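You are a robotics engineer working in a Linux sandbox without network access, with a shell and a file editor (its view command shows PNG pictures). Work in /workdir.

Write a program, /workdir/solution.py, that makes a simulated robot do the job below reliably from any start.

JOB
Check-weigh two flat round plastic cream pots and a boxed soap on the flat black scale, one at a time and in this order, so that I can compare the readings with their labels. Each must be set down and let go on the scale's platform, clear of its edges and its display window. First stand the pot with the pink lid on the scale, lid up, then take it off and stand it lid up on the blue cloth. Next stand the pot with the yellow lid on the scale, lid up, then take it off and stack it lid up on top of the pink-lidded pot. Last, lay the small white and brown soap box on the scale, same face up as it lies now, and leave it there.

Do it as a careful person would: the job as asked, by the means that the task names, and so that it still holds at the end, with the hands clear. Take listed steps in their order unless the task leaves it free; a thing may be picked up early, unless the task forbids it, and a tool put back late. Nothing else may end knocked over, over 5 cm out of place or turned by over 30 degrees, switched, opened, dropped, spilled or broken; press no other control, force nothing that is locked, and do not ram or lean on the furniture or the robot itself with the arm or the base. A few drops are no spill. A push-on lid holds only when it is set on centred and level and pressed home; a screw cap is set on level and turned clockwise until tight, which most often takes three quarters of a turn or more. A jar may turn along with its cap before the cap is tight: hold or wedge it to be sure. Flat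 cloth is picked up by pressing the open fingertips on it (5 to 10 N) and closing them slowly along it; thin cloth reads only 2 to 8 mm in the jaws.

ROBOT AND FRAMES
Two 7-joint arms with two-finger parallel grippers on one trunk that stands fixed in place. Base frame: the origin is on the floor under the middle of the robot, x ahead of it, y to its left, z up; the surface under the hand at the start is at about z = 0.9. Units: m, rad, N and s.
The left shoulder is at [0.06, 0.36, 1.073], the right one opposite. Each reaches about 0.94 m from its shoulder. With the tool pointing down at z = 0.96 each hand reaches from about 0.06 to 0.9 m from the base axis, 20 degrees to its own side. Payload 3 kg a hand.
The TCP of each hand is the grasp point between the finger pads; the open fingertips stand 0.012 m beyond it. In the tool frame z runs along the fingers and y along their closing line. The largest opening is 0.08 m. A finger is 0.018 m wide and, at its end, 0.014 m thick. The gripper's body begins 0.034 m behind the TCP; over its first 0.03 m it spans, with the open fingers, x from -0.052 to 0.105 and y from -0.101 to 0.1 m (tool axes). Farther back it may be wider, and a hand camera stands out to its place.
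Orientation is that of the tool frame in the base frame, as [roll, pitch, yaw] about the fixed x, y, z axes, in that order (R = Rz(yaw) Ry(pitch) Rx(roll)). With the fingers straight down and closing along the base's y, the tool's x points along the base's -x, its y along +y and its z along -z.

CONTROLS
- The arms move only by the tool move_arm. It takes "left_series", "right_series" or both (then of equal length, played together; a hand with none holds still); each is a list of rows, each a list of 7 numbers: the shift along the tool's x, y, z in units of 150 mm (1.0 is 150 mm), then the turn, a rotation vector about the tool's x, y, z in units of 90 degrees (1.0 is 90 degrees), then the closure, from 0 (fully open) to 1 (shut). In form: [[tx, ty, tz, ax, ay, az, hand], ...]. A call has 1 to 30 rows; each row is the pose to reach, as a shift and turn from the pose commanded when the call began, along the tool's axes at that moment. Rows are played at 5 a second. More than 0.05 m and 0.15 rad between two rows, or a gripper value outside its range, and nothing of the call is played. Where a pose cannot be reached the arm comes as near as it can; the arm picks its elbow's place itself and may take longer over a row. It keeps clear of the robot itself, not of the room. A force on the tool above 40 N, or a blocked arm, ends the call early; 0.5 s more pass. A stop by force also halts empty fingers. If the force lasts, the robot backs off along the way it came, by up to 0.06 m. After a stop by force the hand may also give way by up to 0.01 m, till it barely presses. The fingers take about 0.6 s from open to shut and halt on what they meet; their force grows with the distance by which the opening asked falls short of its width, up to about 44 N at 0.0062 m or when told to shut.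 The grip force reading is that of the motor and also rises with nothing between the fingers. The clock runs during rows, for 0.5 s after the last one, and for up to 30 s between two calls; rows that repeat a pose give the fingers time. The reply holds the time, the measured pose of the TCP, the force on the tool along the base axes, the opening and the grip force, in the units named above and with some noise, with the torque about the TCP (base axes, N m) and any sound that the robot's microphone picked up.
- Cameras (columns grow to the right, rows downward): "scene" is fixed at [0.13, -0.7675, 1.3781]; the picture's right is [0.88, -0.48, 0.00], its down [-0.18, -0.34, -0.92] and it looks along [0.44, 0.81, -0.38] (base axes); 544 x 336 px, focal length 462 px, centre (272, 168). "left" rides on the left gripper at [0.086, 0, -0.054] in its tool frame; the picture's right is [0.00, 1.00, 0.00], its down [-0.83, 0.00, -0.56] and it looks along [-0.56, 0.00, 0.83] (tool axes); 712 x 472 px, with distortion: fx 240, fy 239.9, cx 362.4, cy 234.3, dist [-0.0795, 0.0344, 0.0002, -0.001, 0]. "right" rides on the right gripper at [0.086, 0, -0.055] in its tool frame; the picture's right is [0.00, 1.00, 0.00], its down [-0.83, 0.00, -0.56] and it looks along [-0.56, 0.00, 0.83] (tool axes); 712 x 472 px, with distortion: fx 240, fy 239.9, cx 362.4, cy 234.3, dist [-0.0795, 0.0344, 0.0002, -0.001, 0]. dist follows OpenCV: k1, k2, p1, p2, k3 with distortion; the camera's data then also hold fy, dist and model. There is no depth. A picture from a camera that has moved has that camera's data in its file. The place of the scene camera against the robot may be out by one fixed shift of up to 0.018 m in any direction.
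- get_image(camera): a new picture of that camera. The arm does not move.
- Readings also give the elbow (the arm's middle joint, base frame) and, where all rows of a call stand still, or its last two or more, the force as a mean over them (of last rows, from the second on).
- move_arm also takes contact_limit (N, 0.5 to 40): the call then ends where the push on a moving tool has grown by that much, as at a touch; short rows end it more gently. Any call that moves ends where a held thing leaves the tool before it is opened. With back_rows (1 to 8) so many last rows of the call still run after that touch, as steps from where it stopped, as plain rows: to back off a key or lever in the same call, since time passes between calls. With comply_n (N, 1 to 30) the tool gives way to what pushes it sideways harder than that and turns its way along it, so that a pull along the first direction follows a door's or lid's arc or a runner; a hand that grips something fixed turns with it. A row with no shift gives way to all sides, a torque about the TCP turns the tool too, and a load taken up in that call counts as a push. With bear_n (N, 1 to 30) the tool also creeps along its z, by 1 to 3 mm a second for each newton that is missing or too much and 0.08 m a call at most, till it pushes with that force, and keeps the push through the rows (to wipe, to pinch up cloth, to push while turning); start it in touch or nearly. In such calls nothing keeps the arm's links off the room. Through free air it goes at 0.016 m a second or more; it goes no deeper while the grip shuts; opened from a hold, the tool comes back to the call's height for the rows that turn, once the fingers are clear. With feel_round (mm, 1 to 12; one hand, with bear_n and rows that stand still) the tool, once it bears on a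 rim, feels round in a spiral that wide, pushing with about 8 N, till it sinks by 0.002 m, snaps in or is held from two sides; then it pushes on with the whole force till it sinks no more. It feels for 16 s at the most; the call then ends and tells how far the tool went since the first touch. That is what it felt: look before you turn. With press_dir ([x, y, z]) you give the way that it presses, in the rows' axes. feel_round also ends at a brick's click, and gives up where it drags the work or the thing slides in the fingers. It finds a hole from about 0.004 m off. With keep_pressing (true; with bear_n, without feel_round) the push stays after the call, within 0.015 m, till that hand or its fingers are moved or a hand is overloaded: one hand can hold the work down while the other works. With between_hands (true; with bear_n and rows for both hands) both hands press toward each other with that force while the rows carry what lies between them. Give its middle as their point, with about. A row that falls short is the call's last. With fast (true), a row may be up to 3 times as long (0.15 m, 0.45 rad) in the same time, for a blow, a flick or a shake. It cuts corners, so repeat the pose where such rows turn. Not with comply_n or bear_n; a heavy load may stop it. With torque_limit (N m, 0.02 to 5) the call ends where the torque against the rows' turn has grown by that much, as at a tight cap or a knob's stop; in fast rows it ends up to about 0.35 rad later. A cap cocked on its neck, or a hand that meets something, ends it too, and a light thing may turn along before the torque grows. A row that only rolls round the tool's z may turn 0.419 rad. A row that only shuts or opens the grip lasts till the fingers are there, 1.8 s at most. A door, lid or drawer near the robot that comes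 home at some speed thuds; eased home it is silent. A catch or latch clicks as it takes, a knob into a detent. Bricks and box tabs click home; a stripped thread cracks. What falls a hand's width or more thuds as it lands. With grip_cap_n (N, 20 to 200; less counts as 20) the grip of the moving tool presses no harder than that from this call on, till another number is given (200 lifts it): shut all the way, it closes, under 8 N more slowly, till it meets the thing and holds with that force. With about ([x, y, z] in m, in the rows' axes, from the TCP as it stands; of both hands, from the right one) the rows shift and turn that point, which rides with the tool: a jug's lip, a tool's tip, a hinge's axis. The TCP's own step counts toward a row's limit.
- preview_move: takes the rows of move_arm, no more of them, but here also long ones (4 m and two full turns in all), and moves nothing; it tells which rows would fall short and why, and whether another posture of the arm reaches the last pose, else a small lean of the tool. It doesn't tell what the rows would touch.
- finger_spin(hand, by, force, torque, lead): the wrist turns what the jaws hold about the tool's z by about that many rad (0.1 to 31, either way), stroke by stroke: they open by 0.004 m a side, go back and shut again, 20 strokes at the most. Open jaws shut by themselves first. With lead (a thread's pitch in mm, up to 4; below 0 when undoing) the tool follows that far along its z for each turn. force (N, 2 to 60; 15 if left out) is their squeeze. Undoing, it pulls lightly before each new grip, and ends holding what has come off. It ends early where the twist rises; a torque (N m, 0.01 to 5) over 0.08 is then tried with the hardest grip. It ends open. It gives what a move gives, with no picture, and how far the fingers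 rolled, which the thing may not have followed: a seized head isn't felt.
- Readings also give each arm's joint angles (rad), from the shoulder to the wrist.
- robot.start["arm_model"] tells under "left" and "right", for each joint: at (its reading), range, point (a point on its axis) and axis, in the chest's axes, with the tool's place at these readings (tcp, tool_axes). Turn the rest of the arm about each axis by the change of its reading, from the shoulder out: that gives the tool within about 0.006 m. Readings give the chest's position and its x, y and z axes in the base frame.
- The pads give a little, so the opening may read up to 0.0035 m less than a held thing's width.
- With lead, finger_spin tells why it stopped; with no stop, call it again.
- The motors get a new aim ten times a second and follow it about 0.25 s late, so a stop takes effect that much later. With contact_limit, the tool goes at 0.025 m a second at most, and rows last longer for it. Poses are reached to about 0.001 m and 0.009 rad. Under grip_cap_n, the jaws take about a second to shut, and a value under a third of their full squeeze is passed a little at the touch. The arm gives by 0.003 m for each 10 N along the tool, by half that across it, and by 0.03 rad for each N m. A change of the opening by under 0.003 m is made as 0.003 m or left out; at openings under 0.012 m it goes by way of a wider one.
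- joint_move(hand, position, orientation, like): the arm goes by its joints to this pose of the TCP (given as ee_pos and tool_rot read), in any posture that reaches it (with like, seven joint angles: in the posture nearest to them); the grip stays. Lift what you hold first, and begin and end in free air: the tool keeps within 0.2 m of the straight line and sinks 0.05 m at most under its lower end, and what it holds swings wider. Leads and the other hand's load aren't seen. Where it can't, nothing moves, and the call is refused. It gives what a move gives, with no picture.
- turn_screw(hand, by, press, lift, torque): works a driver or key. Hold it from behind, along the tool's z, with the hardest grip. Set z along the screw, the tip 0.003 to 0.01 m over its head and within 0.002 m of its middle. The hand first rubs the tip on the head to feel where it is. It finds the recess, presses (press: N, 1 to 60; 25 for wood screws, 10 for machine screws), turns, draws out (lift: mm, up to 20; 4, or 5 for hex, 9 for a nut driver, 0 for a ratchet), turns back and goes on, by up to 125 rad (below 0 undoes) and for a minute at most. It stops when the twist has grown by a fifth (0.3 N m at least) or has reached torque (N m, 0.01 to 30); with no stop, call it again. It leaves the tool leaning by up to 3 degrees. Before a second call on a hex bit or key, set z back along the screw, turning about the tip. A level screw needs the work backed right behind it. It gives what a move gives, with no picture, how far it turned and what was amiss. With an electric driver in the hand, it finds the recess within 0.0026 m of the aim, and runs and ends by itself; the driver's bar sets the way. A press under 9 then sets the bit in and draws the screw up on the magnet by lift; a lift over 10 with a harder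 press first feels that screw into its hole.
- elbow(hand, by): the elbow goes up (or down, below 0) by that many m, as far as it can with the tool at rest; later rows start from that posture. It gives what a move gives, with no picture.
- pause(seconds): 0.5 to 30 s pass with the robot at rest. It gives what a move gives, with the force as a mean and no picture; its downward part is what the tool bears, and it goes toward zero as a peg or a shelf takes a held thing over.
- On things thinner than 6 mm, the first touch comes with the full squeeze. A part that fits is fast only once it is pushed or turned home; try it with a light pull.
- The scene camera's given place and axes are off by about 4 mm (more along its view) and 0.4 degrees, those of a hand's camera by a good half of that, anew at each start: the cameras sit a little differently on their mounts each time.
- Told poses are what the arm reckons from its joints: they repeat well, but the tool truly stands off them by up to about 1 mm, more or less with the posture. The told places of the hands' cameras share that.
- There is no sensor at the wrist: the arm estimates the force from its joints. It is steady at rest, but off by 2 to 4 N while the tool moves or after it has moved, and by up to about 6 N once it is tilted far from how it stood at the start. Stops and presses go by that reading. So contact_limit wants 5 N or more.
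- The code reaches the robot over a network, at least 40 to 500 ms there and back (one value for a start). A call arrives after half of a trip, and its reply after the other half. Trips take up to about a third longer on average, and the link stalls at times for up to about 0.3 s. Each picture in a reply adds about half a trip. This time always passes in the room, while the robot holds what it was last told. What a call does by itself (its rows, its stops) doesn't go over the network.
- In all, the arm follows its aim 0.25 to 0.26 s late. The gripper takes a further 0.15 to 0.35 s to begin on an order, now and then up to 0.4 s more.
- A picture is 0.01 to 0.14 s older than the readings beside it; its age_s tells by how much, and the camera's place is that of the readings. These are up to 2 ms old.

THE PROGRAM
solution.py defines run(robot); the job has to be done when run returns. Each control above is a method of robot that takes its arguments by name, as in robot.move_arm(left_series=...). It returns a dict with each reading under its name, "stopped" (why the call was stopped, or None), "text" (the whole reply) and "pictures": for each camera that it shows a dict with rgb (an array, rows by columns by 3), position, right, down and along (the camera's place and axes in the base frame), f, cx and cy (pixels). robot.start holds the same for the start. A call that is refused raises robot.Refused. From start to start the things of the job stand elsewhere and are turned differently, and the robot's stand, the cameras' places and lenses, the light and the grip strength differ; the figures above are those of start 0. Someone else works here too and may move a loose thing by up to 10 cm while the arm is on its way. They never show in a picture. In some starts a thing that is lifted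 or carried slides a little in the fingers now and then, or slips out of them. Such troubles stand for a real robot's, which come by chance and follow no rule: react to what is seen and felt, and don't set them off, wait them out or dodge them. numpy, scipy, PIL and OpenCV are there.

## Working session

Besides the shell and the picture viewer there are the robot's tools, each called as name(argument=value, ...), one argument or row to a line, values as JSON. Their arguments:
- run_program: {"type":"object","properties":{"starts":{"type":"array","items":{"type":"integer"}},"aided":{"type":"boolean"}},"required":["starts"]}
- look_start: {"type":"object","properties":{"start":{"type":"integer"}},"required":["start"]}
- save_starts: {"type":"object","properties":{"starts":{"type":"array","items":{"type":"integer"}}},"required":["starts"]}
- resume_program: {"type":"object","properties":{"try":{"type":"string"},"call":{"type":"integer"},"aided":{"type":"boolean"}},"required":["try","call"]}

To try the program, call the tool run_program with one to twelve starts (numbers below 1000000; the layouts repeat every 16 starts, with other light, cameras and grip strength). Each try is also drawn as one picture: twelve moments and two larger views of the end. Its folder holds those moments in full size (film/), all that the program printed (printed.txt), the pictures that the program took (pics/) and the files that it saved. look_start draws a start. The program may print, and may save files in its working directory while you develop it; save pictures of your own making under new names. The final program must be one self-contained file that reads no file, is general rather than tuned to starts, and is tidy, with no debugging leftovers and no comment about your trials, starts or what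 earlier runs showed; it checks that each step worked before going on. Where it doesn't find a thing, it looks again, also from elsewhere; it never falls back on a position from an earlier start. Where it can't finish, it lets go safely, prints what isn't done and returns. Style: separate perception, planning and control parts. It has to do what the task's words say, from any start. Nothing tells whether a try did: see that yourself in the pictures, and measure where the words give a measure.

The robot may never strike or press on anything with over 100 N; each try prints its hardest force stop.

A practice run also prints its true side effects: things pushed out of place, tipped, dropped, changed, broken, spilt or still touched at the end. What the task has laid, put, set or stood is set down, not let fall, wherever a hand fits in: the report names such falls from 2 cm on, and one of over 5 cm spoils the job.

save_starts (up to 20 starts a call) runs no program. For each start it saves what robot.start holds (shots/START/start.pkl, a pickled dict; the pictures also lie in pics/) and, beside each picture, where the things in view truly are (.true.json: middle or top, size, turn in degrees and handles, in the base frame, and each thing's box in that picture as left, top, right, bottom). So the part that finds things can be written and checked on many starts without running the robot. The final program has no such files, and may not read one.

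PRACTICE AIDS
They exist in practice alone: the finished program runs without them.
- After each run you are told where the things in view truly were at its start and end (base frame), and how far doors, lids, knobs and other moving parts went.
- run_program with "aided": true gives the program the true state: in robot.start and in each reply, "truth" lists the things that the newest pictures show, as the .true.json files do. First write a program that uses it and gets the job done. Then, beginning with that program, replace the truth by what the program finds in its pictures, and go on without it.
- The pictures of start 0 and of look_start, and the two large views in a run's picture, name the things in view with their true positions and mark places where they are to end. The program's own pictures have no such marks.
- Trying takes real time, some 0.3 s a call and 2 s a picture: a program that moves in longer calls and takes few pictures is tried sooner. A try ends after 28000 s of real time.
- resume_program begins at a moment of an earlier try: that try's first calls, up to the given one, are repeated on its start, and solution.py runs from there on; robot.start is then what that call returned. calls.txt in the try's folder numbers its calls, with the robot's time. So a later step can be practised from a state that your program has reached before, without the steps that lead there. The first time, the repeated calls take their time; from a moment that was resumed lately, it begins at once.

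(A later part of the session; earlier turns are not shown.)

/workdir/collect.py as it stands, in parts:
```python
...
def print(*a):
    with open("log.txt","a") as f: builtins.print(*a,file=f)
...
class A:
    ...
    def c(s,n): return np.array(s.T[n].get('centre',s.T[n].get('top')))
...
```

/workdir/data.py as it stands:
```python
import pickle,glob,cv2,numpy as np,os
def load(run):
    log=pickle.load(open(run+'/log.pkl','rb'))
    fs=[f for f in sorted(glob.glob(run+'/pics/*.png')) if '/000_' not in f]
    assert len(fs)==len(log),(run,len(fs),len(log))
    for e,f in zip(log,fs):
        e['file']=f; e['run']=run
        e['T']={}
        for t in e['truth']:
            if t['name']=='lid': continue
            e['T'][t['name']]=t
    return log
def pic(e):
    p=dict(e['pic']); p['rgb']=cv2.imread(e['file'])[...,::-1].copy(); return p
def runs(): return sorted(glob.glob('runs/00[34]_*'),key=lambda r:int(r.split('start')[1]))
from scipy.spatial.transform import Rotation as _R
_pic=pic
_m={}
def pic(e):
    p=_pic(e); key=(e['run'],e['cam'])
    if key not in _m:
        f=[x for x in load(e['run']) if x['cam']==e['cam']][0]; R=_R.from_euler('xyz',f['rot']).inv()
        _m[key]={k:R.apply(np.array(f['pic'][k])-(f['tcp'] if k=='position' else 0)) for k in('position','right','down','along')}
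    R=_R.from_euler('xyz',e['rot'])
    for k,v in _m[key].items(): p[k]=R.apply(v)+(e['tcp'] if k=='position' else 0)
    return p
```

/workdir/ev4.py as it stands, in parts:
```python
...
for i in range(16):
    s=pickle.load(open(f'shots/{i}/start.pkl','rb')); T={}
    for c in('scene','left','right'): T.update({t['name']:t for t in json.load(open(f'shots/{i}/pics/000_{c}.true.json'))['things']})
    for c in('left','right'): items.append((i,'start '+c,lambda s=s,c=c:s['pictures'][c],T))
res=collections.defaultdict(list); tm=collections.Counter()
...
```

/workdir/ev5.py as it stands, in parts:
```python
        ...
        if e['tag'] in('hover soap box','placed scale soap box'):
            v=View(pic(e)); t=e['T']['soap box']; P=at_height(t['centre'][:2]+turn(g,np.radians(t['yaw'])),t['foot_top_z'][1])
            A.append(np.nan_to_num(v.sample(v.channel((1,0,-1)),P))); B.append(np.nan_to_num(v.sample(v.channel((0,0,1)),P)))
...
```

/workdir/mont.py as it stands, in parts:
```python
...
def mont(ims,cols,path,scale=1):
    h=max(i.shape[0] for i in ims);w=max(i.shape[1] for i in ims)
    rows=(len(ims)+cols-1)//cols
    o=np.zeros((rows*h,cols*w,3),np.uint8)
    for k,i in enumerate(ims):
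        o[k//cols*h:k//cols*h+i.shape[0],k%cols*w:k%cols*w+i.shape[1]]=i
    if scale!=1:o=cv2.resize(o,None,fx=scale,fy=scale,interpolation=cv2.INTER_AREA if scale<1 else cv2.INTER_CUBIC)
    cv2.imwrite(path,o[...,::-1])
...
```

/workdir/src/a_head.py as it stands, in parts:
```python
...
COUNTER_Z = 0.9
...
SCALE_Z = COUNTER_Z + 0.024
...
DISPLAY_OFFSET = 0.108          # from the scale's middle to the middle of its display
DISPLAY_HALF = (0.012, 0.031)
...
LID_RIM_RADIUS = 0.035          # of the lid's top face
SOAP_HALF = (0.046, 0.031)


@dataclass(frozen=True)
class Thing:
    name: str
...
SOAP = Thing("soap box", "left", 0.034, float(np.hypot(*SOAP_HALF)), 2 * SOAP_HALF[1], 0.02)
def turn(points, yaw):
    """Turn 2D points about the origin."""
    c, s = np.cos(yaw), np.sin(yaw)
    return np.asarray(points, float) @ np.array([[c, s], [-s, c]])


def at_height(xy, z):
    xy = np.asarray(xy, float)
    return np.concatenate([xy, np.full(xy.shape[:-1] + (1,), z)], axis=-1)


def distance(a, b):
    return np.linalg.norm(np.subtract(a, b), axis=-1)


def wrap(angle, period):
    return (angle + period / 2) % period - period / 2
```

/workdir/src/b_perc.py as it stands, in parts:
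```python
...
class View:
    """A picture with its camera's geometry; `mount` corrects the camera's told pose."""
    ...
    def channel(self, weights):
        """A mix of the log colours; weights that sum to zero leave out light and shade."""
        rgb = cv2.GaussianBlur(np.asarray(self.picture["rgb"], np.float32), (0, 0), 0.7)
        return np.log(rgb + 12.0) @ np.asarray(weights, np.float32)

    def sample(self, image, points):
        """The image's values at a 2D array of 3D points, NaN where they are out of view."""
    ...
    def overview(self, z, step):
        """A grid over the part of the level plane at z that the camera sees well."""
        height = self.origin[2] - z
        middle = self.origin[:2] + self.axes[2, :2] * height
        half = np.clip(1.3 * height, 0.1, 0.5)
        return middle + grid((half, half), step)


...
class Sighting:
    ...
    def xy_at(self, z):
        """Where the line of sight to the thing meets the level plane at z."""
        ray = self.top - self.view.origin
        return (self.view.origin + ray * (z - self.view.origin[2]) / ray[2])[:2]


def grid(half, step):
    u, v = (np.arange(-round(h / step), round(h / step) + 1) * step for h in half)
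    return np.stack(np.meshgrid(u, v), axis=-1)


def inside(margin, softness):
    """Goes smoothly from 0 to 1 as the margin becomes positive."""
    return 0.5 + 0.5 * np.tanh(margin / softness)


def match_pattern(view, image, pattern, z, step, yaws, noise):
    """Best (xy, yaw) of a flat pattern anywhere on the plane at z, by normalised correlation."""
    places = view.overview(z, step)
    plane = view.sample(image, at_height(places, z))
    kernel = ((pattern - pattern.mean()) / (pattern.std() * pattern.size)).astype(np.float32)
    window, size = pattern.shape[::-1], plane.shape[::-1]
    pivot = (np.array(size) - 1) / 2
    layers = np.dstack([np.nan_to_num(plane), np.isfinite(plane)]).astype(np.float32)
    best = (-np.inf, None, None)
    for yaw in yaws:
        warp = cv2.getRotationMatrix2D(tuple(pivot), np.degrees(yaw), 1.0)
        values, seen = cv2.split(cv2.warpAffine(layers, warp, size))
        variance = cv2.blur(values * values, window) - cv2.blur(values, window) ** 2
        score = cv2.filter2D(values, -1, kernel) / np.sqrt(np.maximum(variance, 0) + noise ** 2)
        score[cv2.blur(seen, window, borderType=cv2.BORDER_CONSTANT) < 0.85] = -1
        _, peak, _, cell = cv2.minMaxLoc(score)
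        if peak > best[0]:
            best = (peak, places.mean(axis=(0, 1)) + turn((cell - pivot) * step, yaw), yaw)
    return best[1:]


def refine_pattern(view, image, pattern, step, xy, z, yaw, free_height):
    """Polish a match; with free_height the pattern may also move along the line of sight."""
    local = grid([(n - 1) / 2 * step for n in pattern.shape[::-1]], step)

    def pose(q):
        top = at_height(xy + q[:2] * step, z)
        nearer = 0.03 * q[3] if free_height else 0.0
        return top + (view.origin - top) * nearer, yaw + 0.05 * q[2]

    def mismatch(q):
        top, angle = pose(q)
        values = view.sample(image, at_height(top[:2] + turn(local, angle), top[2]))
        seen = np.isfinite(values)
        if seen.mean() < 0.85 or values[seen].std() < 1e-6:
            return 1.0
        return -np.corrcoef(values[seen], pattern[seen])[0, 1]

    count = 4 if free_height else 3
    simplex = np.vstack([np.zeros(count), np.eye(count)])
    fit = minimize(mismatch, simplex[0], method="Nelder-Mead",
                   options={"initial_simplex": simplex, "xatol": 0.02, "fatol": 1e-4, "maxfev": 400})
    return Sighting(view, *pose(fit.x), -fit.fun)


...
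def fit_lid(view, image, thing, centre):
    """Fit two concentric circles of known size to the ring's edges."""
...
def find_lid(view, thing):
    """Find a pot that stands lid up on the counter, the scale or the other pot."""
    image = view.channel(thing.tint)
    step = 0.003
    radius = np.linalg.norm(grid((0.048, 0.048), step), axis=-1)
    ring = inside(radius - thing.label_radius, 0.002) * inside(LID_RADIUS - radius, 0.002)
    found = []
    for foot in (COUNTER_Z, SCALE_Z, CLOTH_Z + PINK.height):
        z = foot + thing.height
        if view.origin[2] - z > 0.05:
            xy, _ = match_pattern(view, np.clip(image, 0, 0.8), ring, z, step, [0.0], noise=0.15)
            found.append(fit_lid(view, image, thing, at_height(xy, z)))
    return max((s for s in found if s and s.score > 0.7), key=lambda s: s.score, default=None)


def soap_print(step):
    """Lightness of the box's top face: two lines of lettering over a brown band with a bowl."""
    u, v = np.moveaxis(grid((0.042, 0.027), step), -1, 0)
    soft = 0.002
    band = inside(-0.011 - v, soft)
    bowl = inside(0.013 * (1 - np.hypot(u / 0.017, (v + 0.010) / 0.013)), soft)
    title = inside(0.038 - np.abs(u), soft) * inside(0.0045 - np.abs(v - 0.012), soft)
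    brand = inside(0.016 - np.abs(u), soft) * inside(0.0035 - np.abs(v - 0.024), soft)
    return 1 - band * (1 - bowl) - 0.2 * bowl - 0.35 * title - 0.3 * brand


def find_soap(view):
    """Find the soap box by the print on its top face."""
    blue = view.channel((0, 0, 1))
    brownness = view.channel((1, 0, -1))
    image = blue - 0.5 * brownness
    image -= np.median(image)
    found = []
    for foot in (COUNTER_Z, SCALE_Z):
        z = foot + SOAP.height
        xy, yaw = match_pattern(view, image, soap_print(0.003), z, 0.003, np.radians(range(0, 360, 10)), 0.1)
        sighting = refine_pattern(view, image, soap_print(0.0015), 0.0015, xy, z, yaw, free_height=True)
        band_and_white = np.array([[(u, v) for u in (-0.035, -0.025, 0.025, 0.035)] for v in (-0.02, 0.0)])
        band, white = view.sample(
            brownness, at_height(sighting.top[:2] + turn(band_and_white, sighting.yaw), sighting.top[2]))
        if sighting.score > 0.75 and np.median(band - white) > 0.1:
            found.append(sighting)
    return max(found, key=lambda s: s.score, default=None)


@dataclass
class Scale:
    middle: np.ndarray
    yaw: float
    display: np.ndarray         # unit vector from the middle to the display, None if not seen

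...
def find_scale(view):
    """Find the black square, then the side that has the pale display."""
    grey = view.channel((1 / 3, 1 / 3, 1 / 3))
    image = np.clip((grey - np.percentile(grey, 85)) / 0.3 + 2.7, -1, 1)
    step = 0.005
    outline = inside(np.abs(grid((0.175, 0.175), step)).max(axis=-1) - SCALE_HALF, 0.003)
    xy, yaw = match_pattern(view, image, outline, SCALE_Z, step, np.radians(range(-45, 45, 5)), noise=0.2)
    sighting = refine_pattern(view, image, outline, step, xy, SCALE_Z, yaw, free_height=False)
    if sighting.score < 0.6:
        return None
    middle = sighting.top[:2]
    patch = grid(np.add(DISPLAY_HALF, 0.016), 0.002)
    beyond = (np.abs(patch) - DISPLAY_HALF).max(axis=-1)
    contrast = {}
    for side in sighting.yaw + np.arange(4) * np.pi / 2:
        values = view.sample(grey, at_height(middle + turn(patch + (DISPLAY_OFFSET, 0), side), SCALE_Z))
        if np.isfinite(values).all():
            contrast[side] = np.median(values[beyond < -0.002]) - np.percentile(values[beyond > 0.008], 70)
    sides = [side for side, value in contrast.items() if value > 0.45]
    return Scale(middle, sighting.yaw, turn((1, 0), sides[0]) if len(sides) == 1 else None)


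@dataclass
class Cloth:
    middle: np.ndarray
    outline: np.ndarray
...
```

View /tmp/a.png

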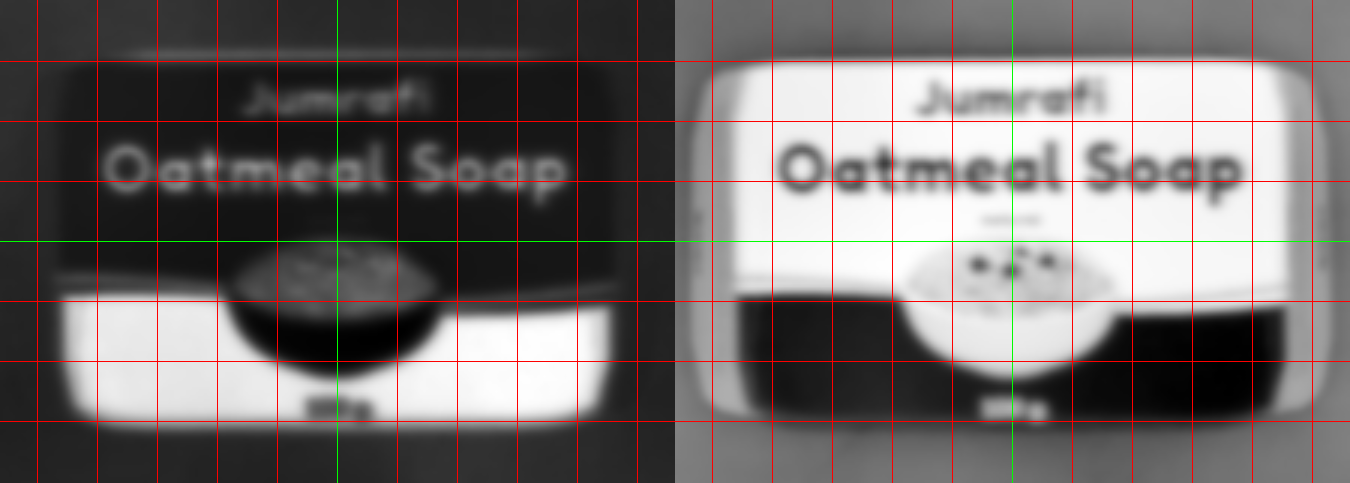

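```bash
cd /workdir; python3 - <<'E'
s=open('src/b_perc.py').read()
a=s.index('def soap_print'); b=s.index('@dataclass\nclass Scale')
s=s[:a]+'''def soap_print(step):
    """Brownness of the box's top face and its surround: lettering over a band with a bowl."""
    u, v = np.moveaxis(grid((0.054, 0.039), step), -1, 0)

    def box(middle, half_length, half_width):
        return inside(half_length - np.abs(u), 0.002) * inside(half_width - np.abs(v - middle), 0.002)

    def oval(middle, half_length, half_width):
        return inside(half_width * (1 - np.hypot(u / half_length, (v - middle) / half_width)), 0.002)

    band = box(0.0, 0.045, 0.031) * inside(-0.0105 - 0.0015 * np.tanh(u / 0.01) - v, 0.002)
    bowl, oats = oval(-0.008, 0.018, 0.015), oval(-0.0065, 0.016, 0.0065)
    return band * (1 - bowl) + 0.2 * oats + 0.22 * box(0.0115, 0.038, 0.004) + 0.12 * box(0.024, 0.016, 0.003)


def find_soap(view):
    """Find the soap box by the print on its top face."""
    brownness, lightness = view.channel((1, 0, -1)), view.channel((0, 0, 1))
    brownness -= np.median(brownness)
    coarse, fine = 0.003, 0.0015
    face, brown = grid((0.054, 0.039), fine), soap_print(fine)
    on_top = (np.abs(face) < np.subtract(SOAP_HALF, 0.004)).all(axis=-1)
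    found = []
    for foot in (COUNTER_Z, SCALE_Z):
        z = foot + SOAP.height
        xy, yaw = match_pattern(view, brownness, soap_print(coarse), z, coarse,
                                np.radians(range(0, 360, 10)), noise=0.06)
        sighting = refine_pattern(view, brownness, brown, fine, xy, z, yaw, free_height=True)
        light = view.sample(lightness, at_height(sighting.top[:2] + turn(face, sighting.yaw), sighting.top[2]))
        if sighting.score > 0.75 and correlation(light[on_top], -brown[on_top]) > 0.6:
            found.append(sighting)
    return max(found, key=lambda s: s.score, default=None)


'''+s[b:]
s=s.replace('''        seen = np.isfinite(values)
        if seen.mean() < 0.85 or values[seen].std() < 1e-6:
            return 1.0
        return -np.corrcoef(values[seen], pattern[seen])[0, 1]
''','''        return -correlation(values, pattern)
''')
s=s.replace('''def match_pattern(''','''def correlation(values, pattern):
    """How well sampled values follow a pattern; -1 where too few of them are in view."""
    seen = np.isfinite(values)
    if seen.mean() < 0.85 or values[seen].std() < 1e-6:
        return -1.0
    return np.corrcoef(values[seen], pattern[seen])[0, 1]


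def match_pattern(''')
a=s.index('    if sighting.score < 0.6:\n        return None\n    middle'); b=s.index('@dataclass\nclass Cloth')
s=s[:a]+'''    middle = sighting.top[:2]
    whole = view.sample(grey, at_height(middle + turn(grid((0.155, 0.155), step), sighting.yaw), SCALE_Z))
    if sighting.score < 0.6 or np.isfinite(whole).mean() < 0.98:
        return None
    patch = grid(np.add(DISPLAY_HALF, 0.012), 0.002)
    window = inside((DISPLAY_HALF - np.abs(patch)).min(axis=-1), 0.004)
    likeness = {}
    for side in sighting.yaw + np.arange(4) * np.pi / 2:
        values = view.sample(grey, at_height(middle + turn(patch + (DISPLAY_OFFSET, 0), side), SCALE_Z))
        likeness[side] = correlation(values, window) if np.nanstd(values) > 0.2 else -1.0
    side = max(likeness, key=likeness.get)
    return Scale(middle, sighting.yaw, turn((1, 0), side) if likeness[side] > 0.6 else None)


'''+s[b:]
open('src/b_perc.py','w').write(s)
E
cat src/a_head.py src/b_perc.py > perc.py; python3 ev4.py | grep -v cloth\'
```

```text
('scale', 'final') 13 / 13 mean [3.89 0.48 1.  ] min [0.93 0.02 1.  ] max [6.7 2.3 1. ]
('scale', 'start left') 3 / 16 mean [2.52 0.21 1.  ] min [1.86 0.11 1.  ] max [2.9 0.4 1. ]
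('scale', 'survey left') 13 / 13 mean [3.37 0.37 1.  ] min [0.72 0.03 1.  ] max [6.  0.9 1. ]
('scale', 'survey left2') 2 / 13 mean [6.26 0.35 1.  ] min [6.24 0.03 1.  ] max [6.3 0.7 1. ]
('scale', 'survey right') 1 / 13 mean [9.7 0.2 1. ] min [9.7 0.2 1. ] max [9.7 0.2 1. ]
('soap', 'final') 13 / 13 mean [ 3.13  0.27 -4.92  0.96] min [  1.56   0.05 -12.62   0.94] max [6.1 0.9 2.  1. ]
('soap', 'hover soap box') 13 / 13 mean [ 9.61  7.24 -5.6   0.93] min [ 0.96  0.04 -9.97  0.76] max [97.3 90.2 12.3  1. ]
('soap', 'lifted soap box') 3 / 13 mean [ 70.96 122.74 -64.07   0.77] min [ 61.    28.31 -71.18   0.75] max [ 79.9 173.2 -59.    0.8]
('soap', 'low soap box') 13 / 13 mean [ 2.59  0.46 -3.61  0.9 ] min [ 1.44  0.08 -5.81  0.8 ] max [4.9 1.2 0.1 1. ]
('soap', 'placed cloth face cream jar') 1 / 13 mean [694.65 110.21  13.87   0.76] min [694.65 110.21  13.87   0.76] max [694.6 110.2  13.9   0.8]
('soap', 'placed scale soap box') 13 / 13 mean [ 2.19  0.27 -4.68  0.9 ] min [ 0.82  0.   -8.67  0.83] max [ 3.5  0.8 -1.   0.9]
('soap', 'placed stack small cream jar') 12 / 13 mean [653.72 111.35  39.01   0.78] min [583.61  52.33  23.63   0.76] max [720.  172.4  59.    0.8]
('soap', 'stack check') 13 / 13 mean [673.91 106.32 -62.18   0.81] min [ 619.98   45.78 -104.26    0.8 ] max [723.5 169.7 -12.3   0.8]
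('soap', 'start left') 15 / 16 mean [310.9   64.79  18.6    0.87] min [   0.94    0.02 -291.67    0.79] max [657.8 171.7 124.1   1. ]
('soap', 'start right') 12 / 16 mean [613.51 106.81  21.37   0.78] min [505.41  50.83 -93.25   0.75] max [694.7 168.4  86.6   0.8]
('soap', 'survey left') 13 / 13 mean [  2.24   0.37 -19.36   0.95] min [  0.94   0.06 -27.62   0.92] max [  5.3   1.2 -12.5   1. ]
('soap', 'survey left2') 13 / 13 mean [  2.77   0.29 -17.82   0.96] min [  1.51   0.04 -25.29   0.92] max [  4.9   0.5 -12.4   1. ]
('soap', 'survey right') 9 / 13 mean [534.96  92.16  13.31   0.78] min [494.65  29.52 -13.95   0.75] max [638.5 166.6 101.    0.8]
```

```bash
cd /workdir; cat > ev6.py <<'E'
from data import *; from perc import *; import json,geo; from mont import mont
items=[]
for r in runs():
    for e in load(r):
        if e['tag'] in('hover soap box','low soap box','stack check','survey right','placed scale soap box'): items.append((r[-7:],e['tag'],pic(e),e['T']))
for i in range(16):
    s=pickle.load(open(f'shots/{i}/start.pkl','rb')); T={}
    for c in('scene','left','right'): T.update({t['name']:t for t in json.load(open(f'shots/{i}/pics/000_{c}.true.json'))['things']})
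    items.append((i,'start left',s['pictures']['left'],T))
bad=[];weak=[];cnt={}
for r,tag,p,T in items:
    s=find_soap(View(p)); t=T.get('soap box')
    if s is None: continue
    ok=t is not None and np.linalg.norm(s.xy_at(t['foot_top_z'][1])-t['centre'][:2])<0.01
    if not ok: cnt[tag]=cnt.get(tag,0)+1
    if (not ok and cnt[tag]<(9 if tag=='start left' else 3)) or (ok and s.score<0.87):
        im=geo.View(p).top(s.top,s.top[2],(0.08,0.06),0.001,s.yaw); cv2.putText(im,'%s %.2f %s'%(r,s.score,ok),(2,12),0,0.4,(255,0,0)); (weak if ok else bad).append(im)
mont(bad+weak[:10],8,'/tmp/a.png')
E
python3 ev6.py
```

```text
(no output)
```

View /tmp/a.png

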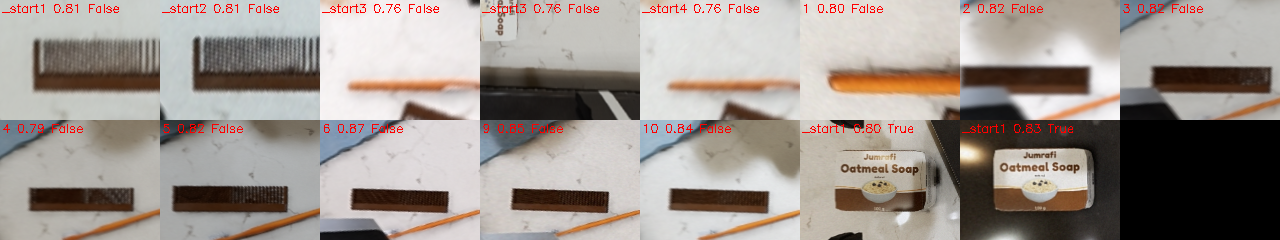

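```bash
cd /workdir; python3 - <<'E'
s=open('src/b_perc.py').read()
a=s.index('def match_pattern'); b=s.index('def refine_pattern')
s=s[:a]+'''def match_pattern(view, image, pattern, z, step, yaws, noise, count):
    """The best few (xy, yaw) of a flat pattern on the plane at z, by normalised correlation."""
    places = view.overview(z, step)
    plane = view.sample(image, at_height(places, z))
    kernel = ((pattern - pattern.mean()) / (pattern.std() * pattern.size)).astype(np.float32)
    window, size = pattern.shape[::-1], plane.shape[::-1]
    pivot, apart = (np.array(size) - 1) / 2, min(window) // 2
    layers = np.dstack([np.nan_to_num(plane), np.isfinite(plane)]).astype(np.float32)
    peaks = []
    for yaw in yaws:
        warp = cv2.getRotationMatrix2D(tuple(pivot), np.degrees(yaw), 1.0)
        values, seen = cv2.split(cv2.warpAffine(layers, warp, size))
        variance = cv2.blur(values * values, window) - cv2.blur(values, window) ** 2
        score = cv2.filter2D(values, -1, kernel) / np.sqrt(np.maximum(variance, 0) + noise ** 2)
        score[cv2.blur(seen, window, borderType=cv2.BORDER_CONSTANT) < 0.85] = -1
        for _ in range(count):
            _, peak, _, cell = cv2.minMaxLoc(score)
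            peaks.append((peak, places.mean(axis=(0, 1)) + turn((cell - pivot) * step, yaw), yaw))
            cv2.circle(score, cell, apart, -1.0, thickness=cv2.FILLED)
    best = []
    for peak, xy, yaw in sorted(peaks, key=lambda p: -p[0]):
        if peak > 0.25 and len(best) < count and all(distance(xy, other) > apart * step for other, _ in best):
            best.append((xy, yaw))
    return best


'''+s[b:]
s=s.replace('''        if view.origin[2] - z > 0.05:
            xy, _ = match_pattern(view, np.clip(image, 0, 0.8), ring, z, step, [0.0], noise=0.15)
            found.append(fit_lid(view, image, thing, at_height(xy, z)))
''','''        if view.origin[2] - z > 0.05:
            matches = match_pattern(view, np.clip(image, 0, 0.8), ring, z, step, [0.0], noise=0.15, count=2)
            found += [fit_lid(view, image, thing, at_height(xy, z)) for xy, _ in matches]
''')
a=s.index('def find_soap'); b=s.index('@dataclass\nclass Scale')
s=s[:a]+'''def is_soap(sighting, lightness):
    """The print has to show in lightness too, the bowl above all: a plain brown bar lacks it."""
    step = 0.0015
    face, pale = grid(SOAP_PRINT_HALF, step), -soap_print(step)
    light = sighting.view.sample(
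        lightness, at_height(sighting.top[:2] + turn(face, sighting.yaw), sighting.top[2]))
    on_top = (np.abs(face) < np.subtract(SOAP_HALF, 0.004)).all(axis=-1)
    on_band = on_top & (np.abs(face[..., 1] + 0.017) < 0.003)
    return all(correlation(light[part], pale[part]) > 0.6 for part in (on_top, on_band))


def find_soap(view):
    """Find the soap box by the print on its top face."""
    brownness, lightness = view.channel((1, 0, -1)), view.channel((0, 0, 1))
    brownness -= np.median(brownness)
    coarse, fine = 0.003, 0.0015
    pattern = soap_print(coarse)
    pattern -= 0.5 * pattern.mean(axis=1, keepdims=True)    # less weight on long straight edges
    yaws = np.radians(range(0, 360, 10))
    found = []
    for z in (COUNTER_Z + SOAP.height, SCALE_Z + SOAP.height):
        for xy, yaw in match_pattern(view, brownness, pattern, z, coarse, yaws, noise=0.05, count=3):
            found.append(refine_pattern(view, brownness, soap_print(fine), fine, xy, z, yaw, free_height=True))
    return max((s for s in found if s.score > 0.65 and is_soap(s, lightness)), key=lambda s: s.score, default=None)


'''+s[b:]
s=s.replace("grid((0.054, 0.039), step)","grid(SOAP_PRINT_HALF, step)")
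s=s.replace('''    xy, yaw = match_pattern(view, image, outline, SCALE_Z, step, np.radians(range(-45, 45, 5)), noise=0.2)
''','''    matches = match_pattern(view, image, outline, SCALE_Z, step, np.radians(range(-45, 45, 5)), noise=0.2, count=1)
    if not matches:
        return None
    xy, yaw = matches[0]
''')
open('src/b_perc.py','w').write(s)
s=open('src/a_head.py').read()
s=s.replace("SOAP_HALF = (0.046, 0.031)\n","SOAP_HALF = (0.046, 0.031)\nSOAP_PRINT_HALF = (0.054, 0.039)    # its top face with a margin round it\n")
open('src/a_head.py','w').write(s)
E
cat src/a_head.py src/b_perc.py > perc.py; python3 ev4.py | grep -v "^('cloth"
```

```text
('scale', 'final') 13 / 13 mean [3.89 0.48 1.  ] min [0.93 0.02 1.  ] max [6.7 2.3 1. ]
('scale', 'start left') 3 / 16 mean [2.52 0.21 1.  ] min [1.86 0.11 1.  ] max [2.9 0.4 1. ]
('scale', 'survey left') 13 / 13 mean [3.37 0.37 1.  ] min [0.72 0.03 1.  ] max [6.  0.9 1. ]
('scale', 'survey left2') 2 / 13 mean [6.26 0.35 1.  ] min [6.24 0.03 1.  ] max [6.3 0.7 1. ]
('scale', 'survey right') 1 / 13 mean [9.7 0.2 1. ] min [9.7 0.2 1. ] max [9.7 0.2 1. ]
('soap', 'final') 13 / 13 mean [ 3.13  0.27 -4.92  0.96] min [  1.56   0.05 -12.62   0.94] max [6.1 0.9 2.  1. ]
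('soap', 'hover soap box') 12 / 13 mean [ 2.31  0.33 -7.1   0.95] min [  0.96   0.04 -10.08   0.9 ] max [ 3.6  1.1 -4.   1. ]
('soap', 'low soap box') 13 / 13 mean [ 2.61  0.43 -3.55  0.9 ] min [ 1.44  0.01 -5.49  0.81] max [4.9 1.3 0.  1. ]
('soap', 'placed cloth face cream jar') 2 / 13 mean [663.55  54.71 -25.52   0.66] min [637.68  36.6  -26.28   0.65] max [689.4  72.8 -24.7   0.7]
('soap', 'placed scale soap box') 13 / 13 mean [ 2.19  0.26 -4.68  0.9 ] min [ 0.82  0.01 -8.67  0.83] max [ 3.5  0.8 -1.   0.9]
('soap', 'placed stack small cream jar') 2 / 13 mean [760.25  49.65  22.5    0.73] min [583.61   9.73   4.47   0.66] max [936.9  89.6  40.5   0.8]
('soap', 'start left') 10 / 16 mean [121.47  31.8    1.27   0.89] min [  0.94   0.02 -29.71   0.81] max [601.5 171.5  82.3   1. ]
('soap', 'survey left') 13 / 13 mean [  2.25   0.37 -19.31   0.95] min [  0.94   0.04 -27.62   0.92] max [  5.3   1.3 -12.9   1. ]
('soap', 'survey left2') 13 / 13 mean [  2.77   0.29 -17.83   0.96] min [  1.53   0.04 -25.29   0.92] max [  4.9   0.5 -12.4   1. ]
('soap', 'survey right') 2 / 13 mean [943.96 149.56  25.66   0.74] min [930.57 138.61  16.06   0.74] max [957.4 160.5  35.3   0.7]
{'scale': 0.045886175654758915, 'cloth': 0.01336924272162892, 'soap': 0.4516002663942141}
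```

```bash
cd /workdir; cat > ev7.py <<'E'
from data import *; import perc; from perc import *; import json,geo; from mont import mont
np.set_printoptions(suppress=True,linewidth=200,precision=2)
items=[]
for r in runs():
    for e in load(r):
        if e['tag'] in('hover soap box','low soap box','survey left','survey left2','survey right','placed scale soap box','placed stack small cream jar','final'): items.append((r[-7:],e['tag'],e,e['T']))
for i in range(16):
    s=pickle.load(open(f'shots/{i}/start.pkl','rb')); T={}
    for c in('scene','left','right'): T.update({t['name']:t for t in json.load(open(f'shots/{i}/pics/000_{c}.true.json'))['things']})
    items.append((i,'start left',s['pictures']['left'],T))
C=[]
def spy(s,lightness):
    face,pale=grid(SOAP_PRINT_HALF,0.0015),-soap_print(0.0015)
    light=s.view.sample(lightness,at_height(s.top[:2]+turn(face,s.yaw),s.top[2]))
    top=(np.abs(face)<np.subtract(SOAP_HALF,0.004)).all(-1); v=face[...,1]
    C.append((s,[s.score]+[correlation(light[p],pale[p]) for p in(top,top&(abs(v+0.017)<0.003),top&(v>0.001)&(v<0.02))])); return True
perc.is_soap=spy
good=[];bad=[]
for r,tag,p,T in items:
    C.clear(); find_soap(View(pic(p) if 'file' in p else p)); t=T.get('soap box')
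    g=[c for s,c in C if t is not None and np.linalg.norm(s.xy_at(t['foot_top_z'][1])-t['centre'][:2])<0.012 and abs(wrap(s.yaw-np.radians(t['yaw']),2*np.pi))<0.2]
    if g: good.append(max(g))
    bad+=[c for s,c in C if c not in g]
good=np.array(good);bad=np.array(bad); print(len(good),np.sort(good,0)[:4]); print(len(bad)); k=bad[:,1:].min(1); print(bad[np.argsort(-k)[:8]])
E
python3 ev7.py
```

```text
86 [[0.7  0.73 0.44 0.46]
 [0.81 0.8  0.73 0.46]
 [0.81 0.8  0.84 0.51]
 [0.83 0.81 0.84 0.55]]
406
[[0.81 0.78 0.76 0.38]
 [0.84 0.8  0.27 0.26]
 [0.84 0.81 0.33 0.24]
 [0.84 0.81 0.33 0.24]
 [0.84 0.81 0.77 0.24]
 [0.86 0.81 0.36 0.24]
 [0.86 0.81 0.39 0.23]
 [0.86 0.81 0.3  0.23]]
```

```bash
cd /workdir; python3 - <<'E'
s=open('ev7.py').read()
a=s.index('def spy'); b=s.index('perc.is_soap')
s=s[:a]+'''def spy(s,lightness):
    def mean(middle,half):
        return s.view.sample(lightness,at_height(s.top[:2]+turn(middle+grid(half,0.001),s.yaw),s.top[2])).mean()
    band=max(mean((u,-0.02),(0.008,0.004)) for u in(-0.03,0.03))
    bowl=mean((0,-0.016),(0.007,0.003))
    above,title,below=(mean((0,v),(0.036,w)) for v,w in((0.0185,0.001),(0.011,0.002),(0.003,0.002)))
    C.append((s,[s.score,bowl-band,below-band,min(above,below)-title])); return True
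'''+s[b:].replace("k=bad[:,1:].min(1)","bad=np.nan_to_num(bad,nan=-1); k=(bad[:,1:]/[0.15,0.15,0.04]).min(1)")
open('ev7.py','w').write(s)
E
python3 ev7.py
```

```text
86 [[0.7  0.06 0.26 0.15]
 [0.81 0.5  0.56 0.23]
 [0.81 0.75 0.89 0.25]
 [0.83 0.77 0.89 0.26]]
406
[[0.76 0.54 0.58 0.47]
 [0.76 0.54 0.58 0.47]
 [0.76 0.63 0.52 0.24]
 [0.76 0.63 0.52 0.24]
 [0.77 0.6  0.43 0.28]
 [0.77 0.6  0.43 0.27]
 [0.78 0.7  0.23 0.11]
 [0.78 0.7  0.23 0.1 ]]
```

```bash
cd /workdir; python3 - <<'E'
s=open('ev7.py').read()
s=s.replace("good=[];bad=[]","good=[];bad=[];ims=[]")
s=s.replace("    bad+=","""    for s,c in C:
        if c not in g and c[1]>0.12 and c[2]>0.12 and c[3]>0.03 and not any(abs(c[0]-o)<0.002 for o,_ in ims):
            im=geo.View(s.view.picture).top(s.top,s.top[2],(0.08,0.06),0.001,s.yaw); cv2.putText(im,'%s %s'%(r,tag[:12]),(2,12),0,0.4,(255,0,0)); cv2.putText(im,' '.join('%.2f'%x for x in c),(2,115),0,0.4,(255,0,0)); ims.append((c[0],im))
    bad+=""")
s+="\nmont([i for _,i in ims],8,'/tmp/a.png')"
open('ev7.py','w').write(s)
E
python3 ev7.py >/dev/null
```

```text
(no output)
```

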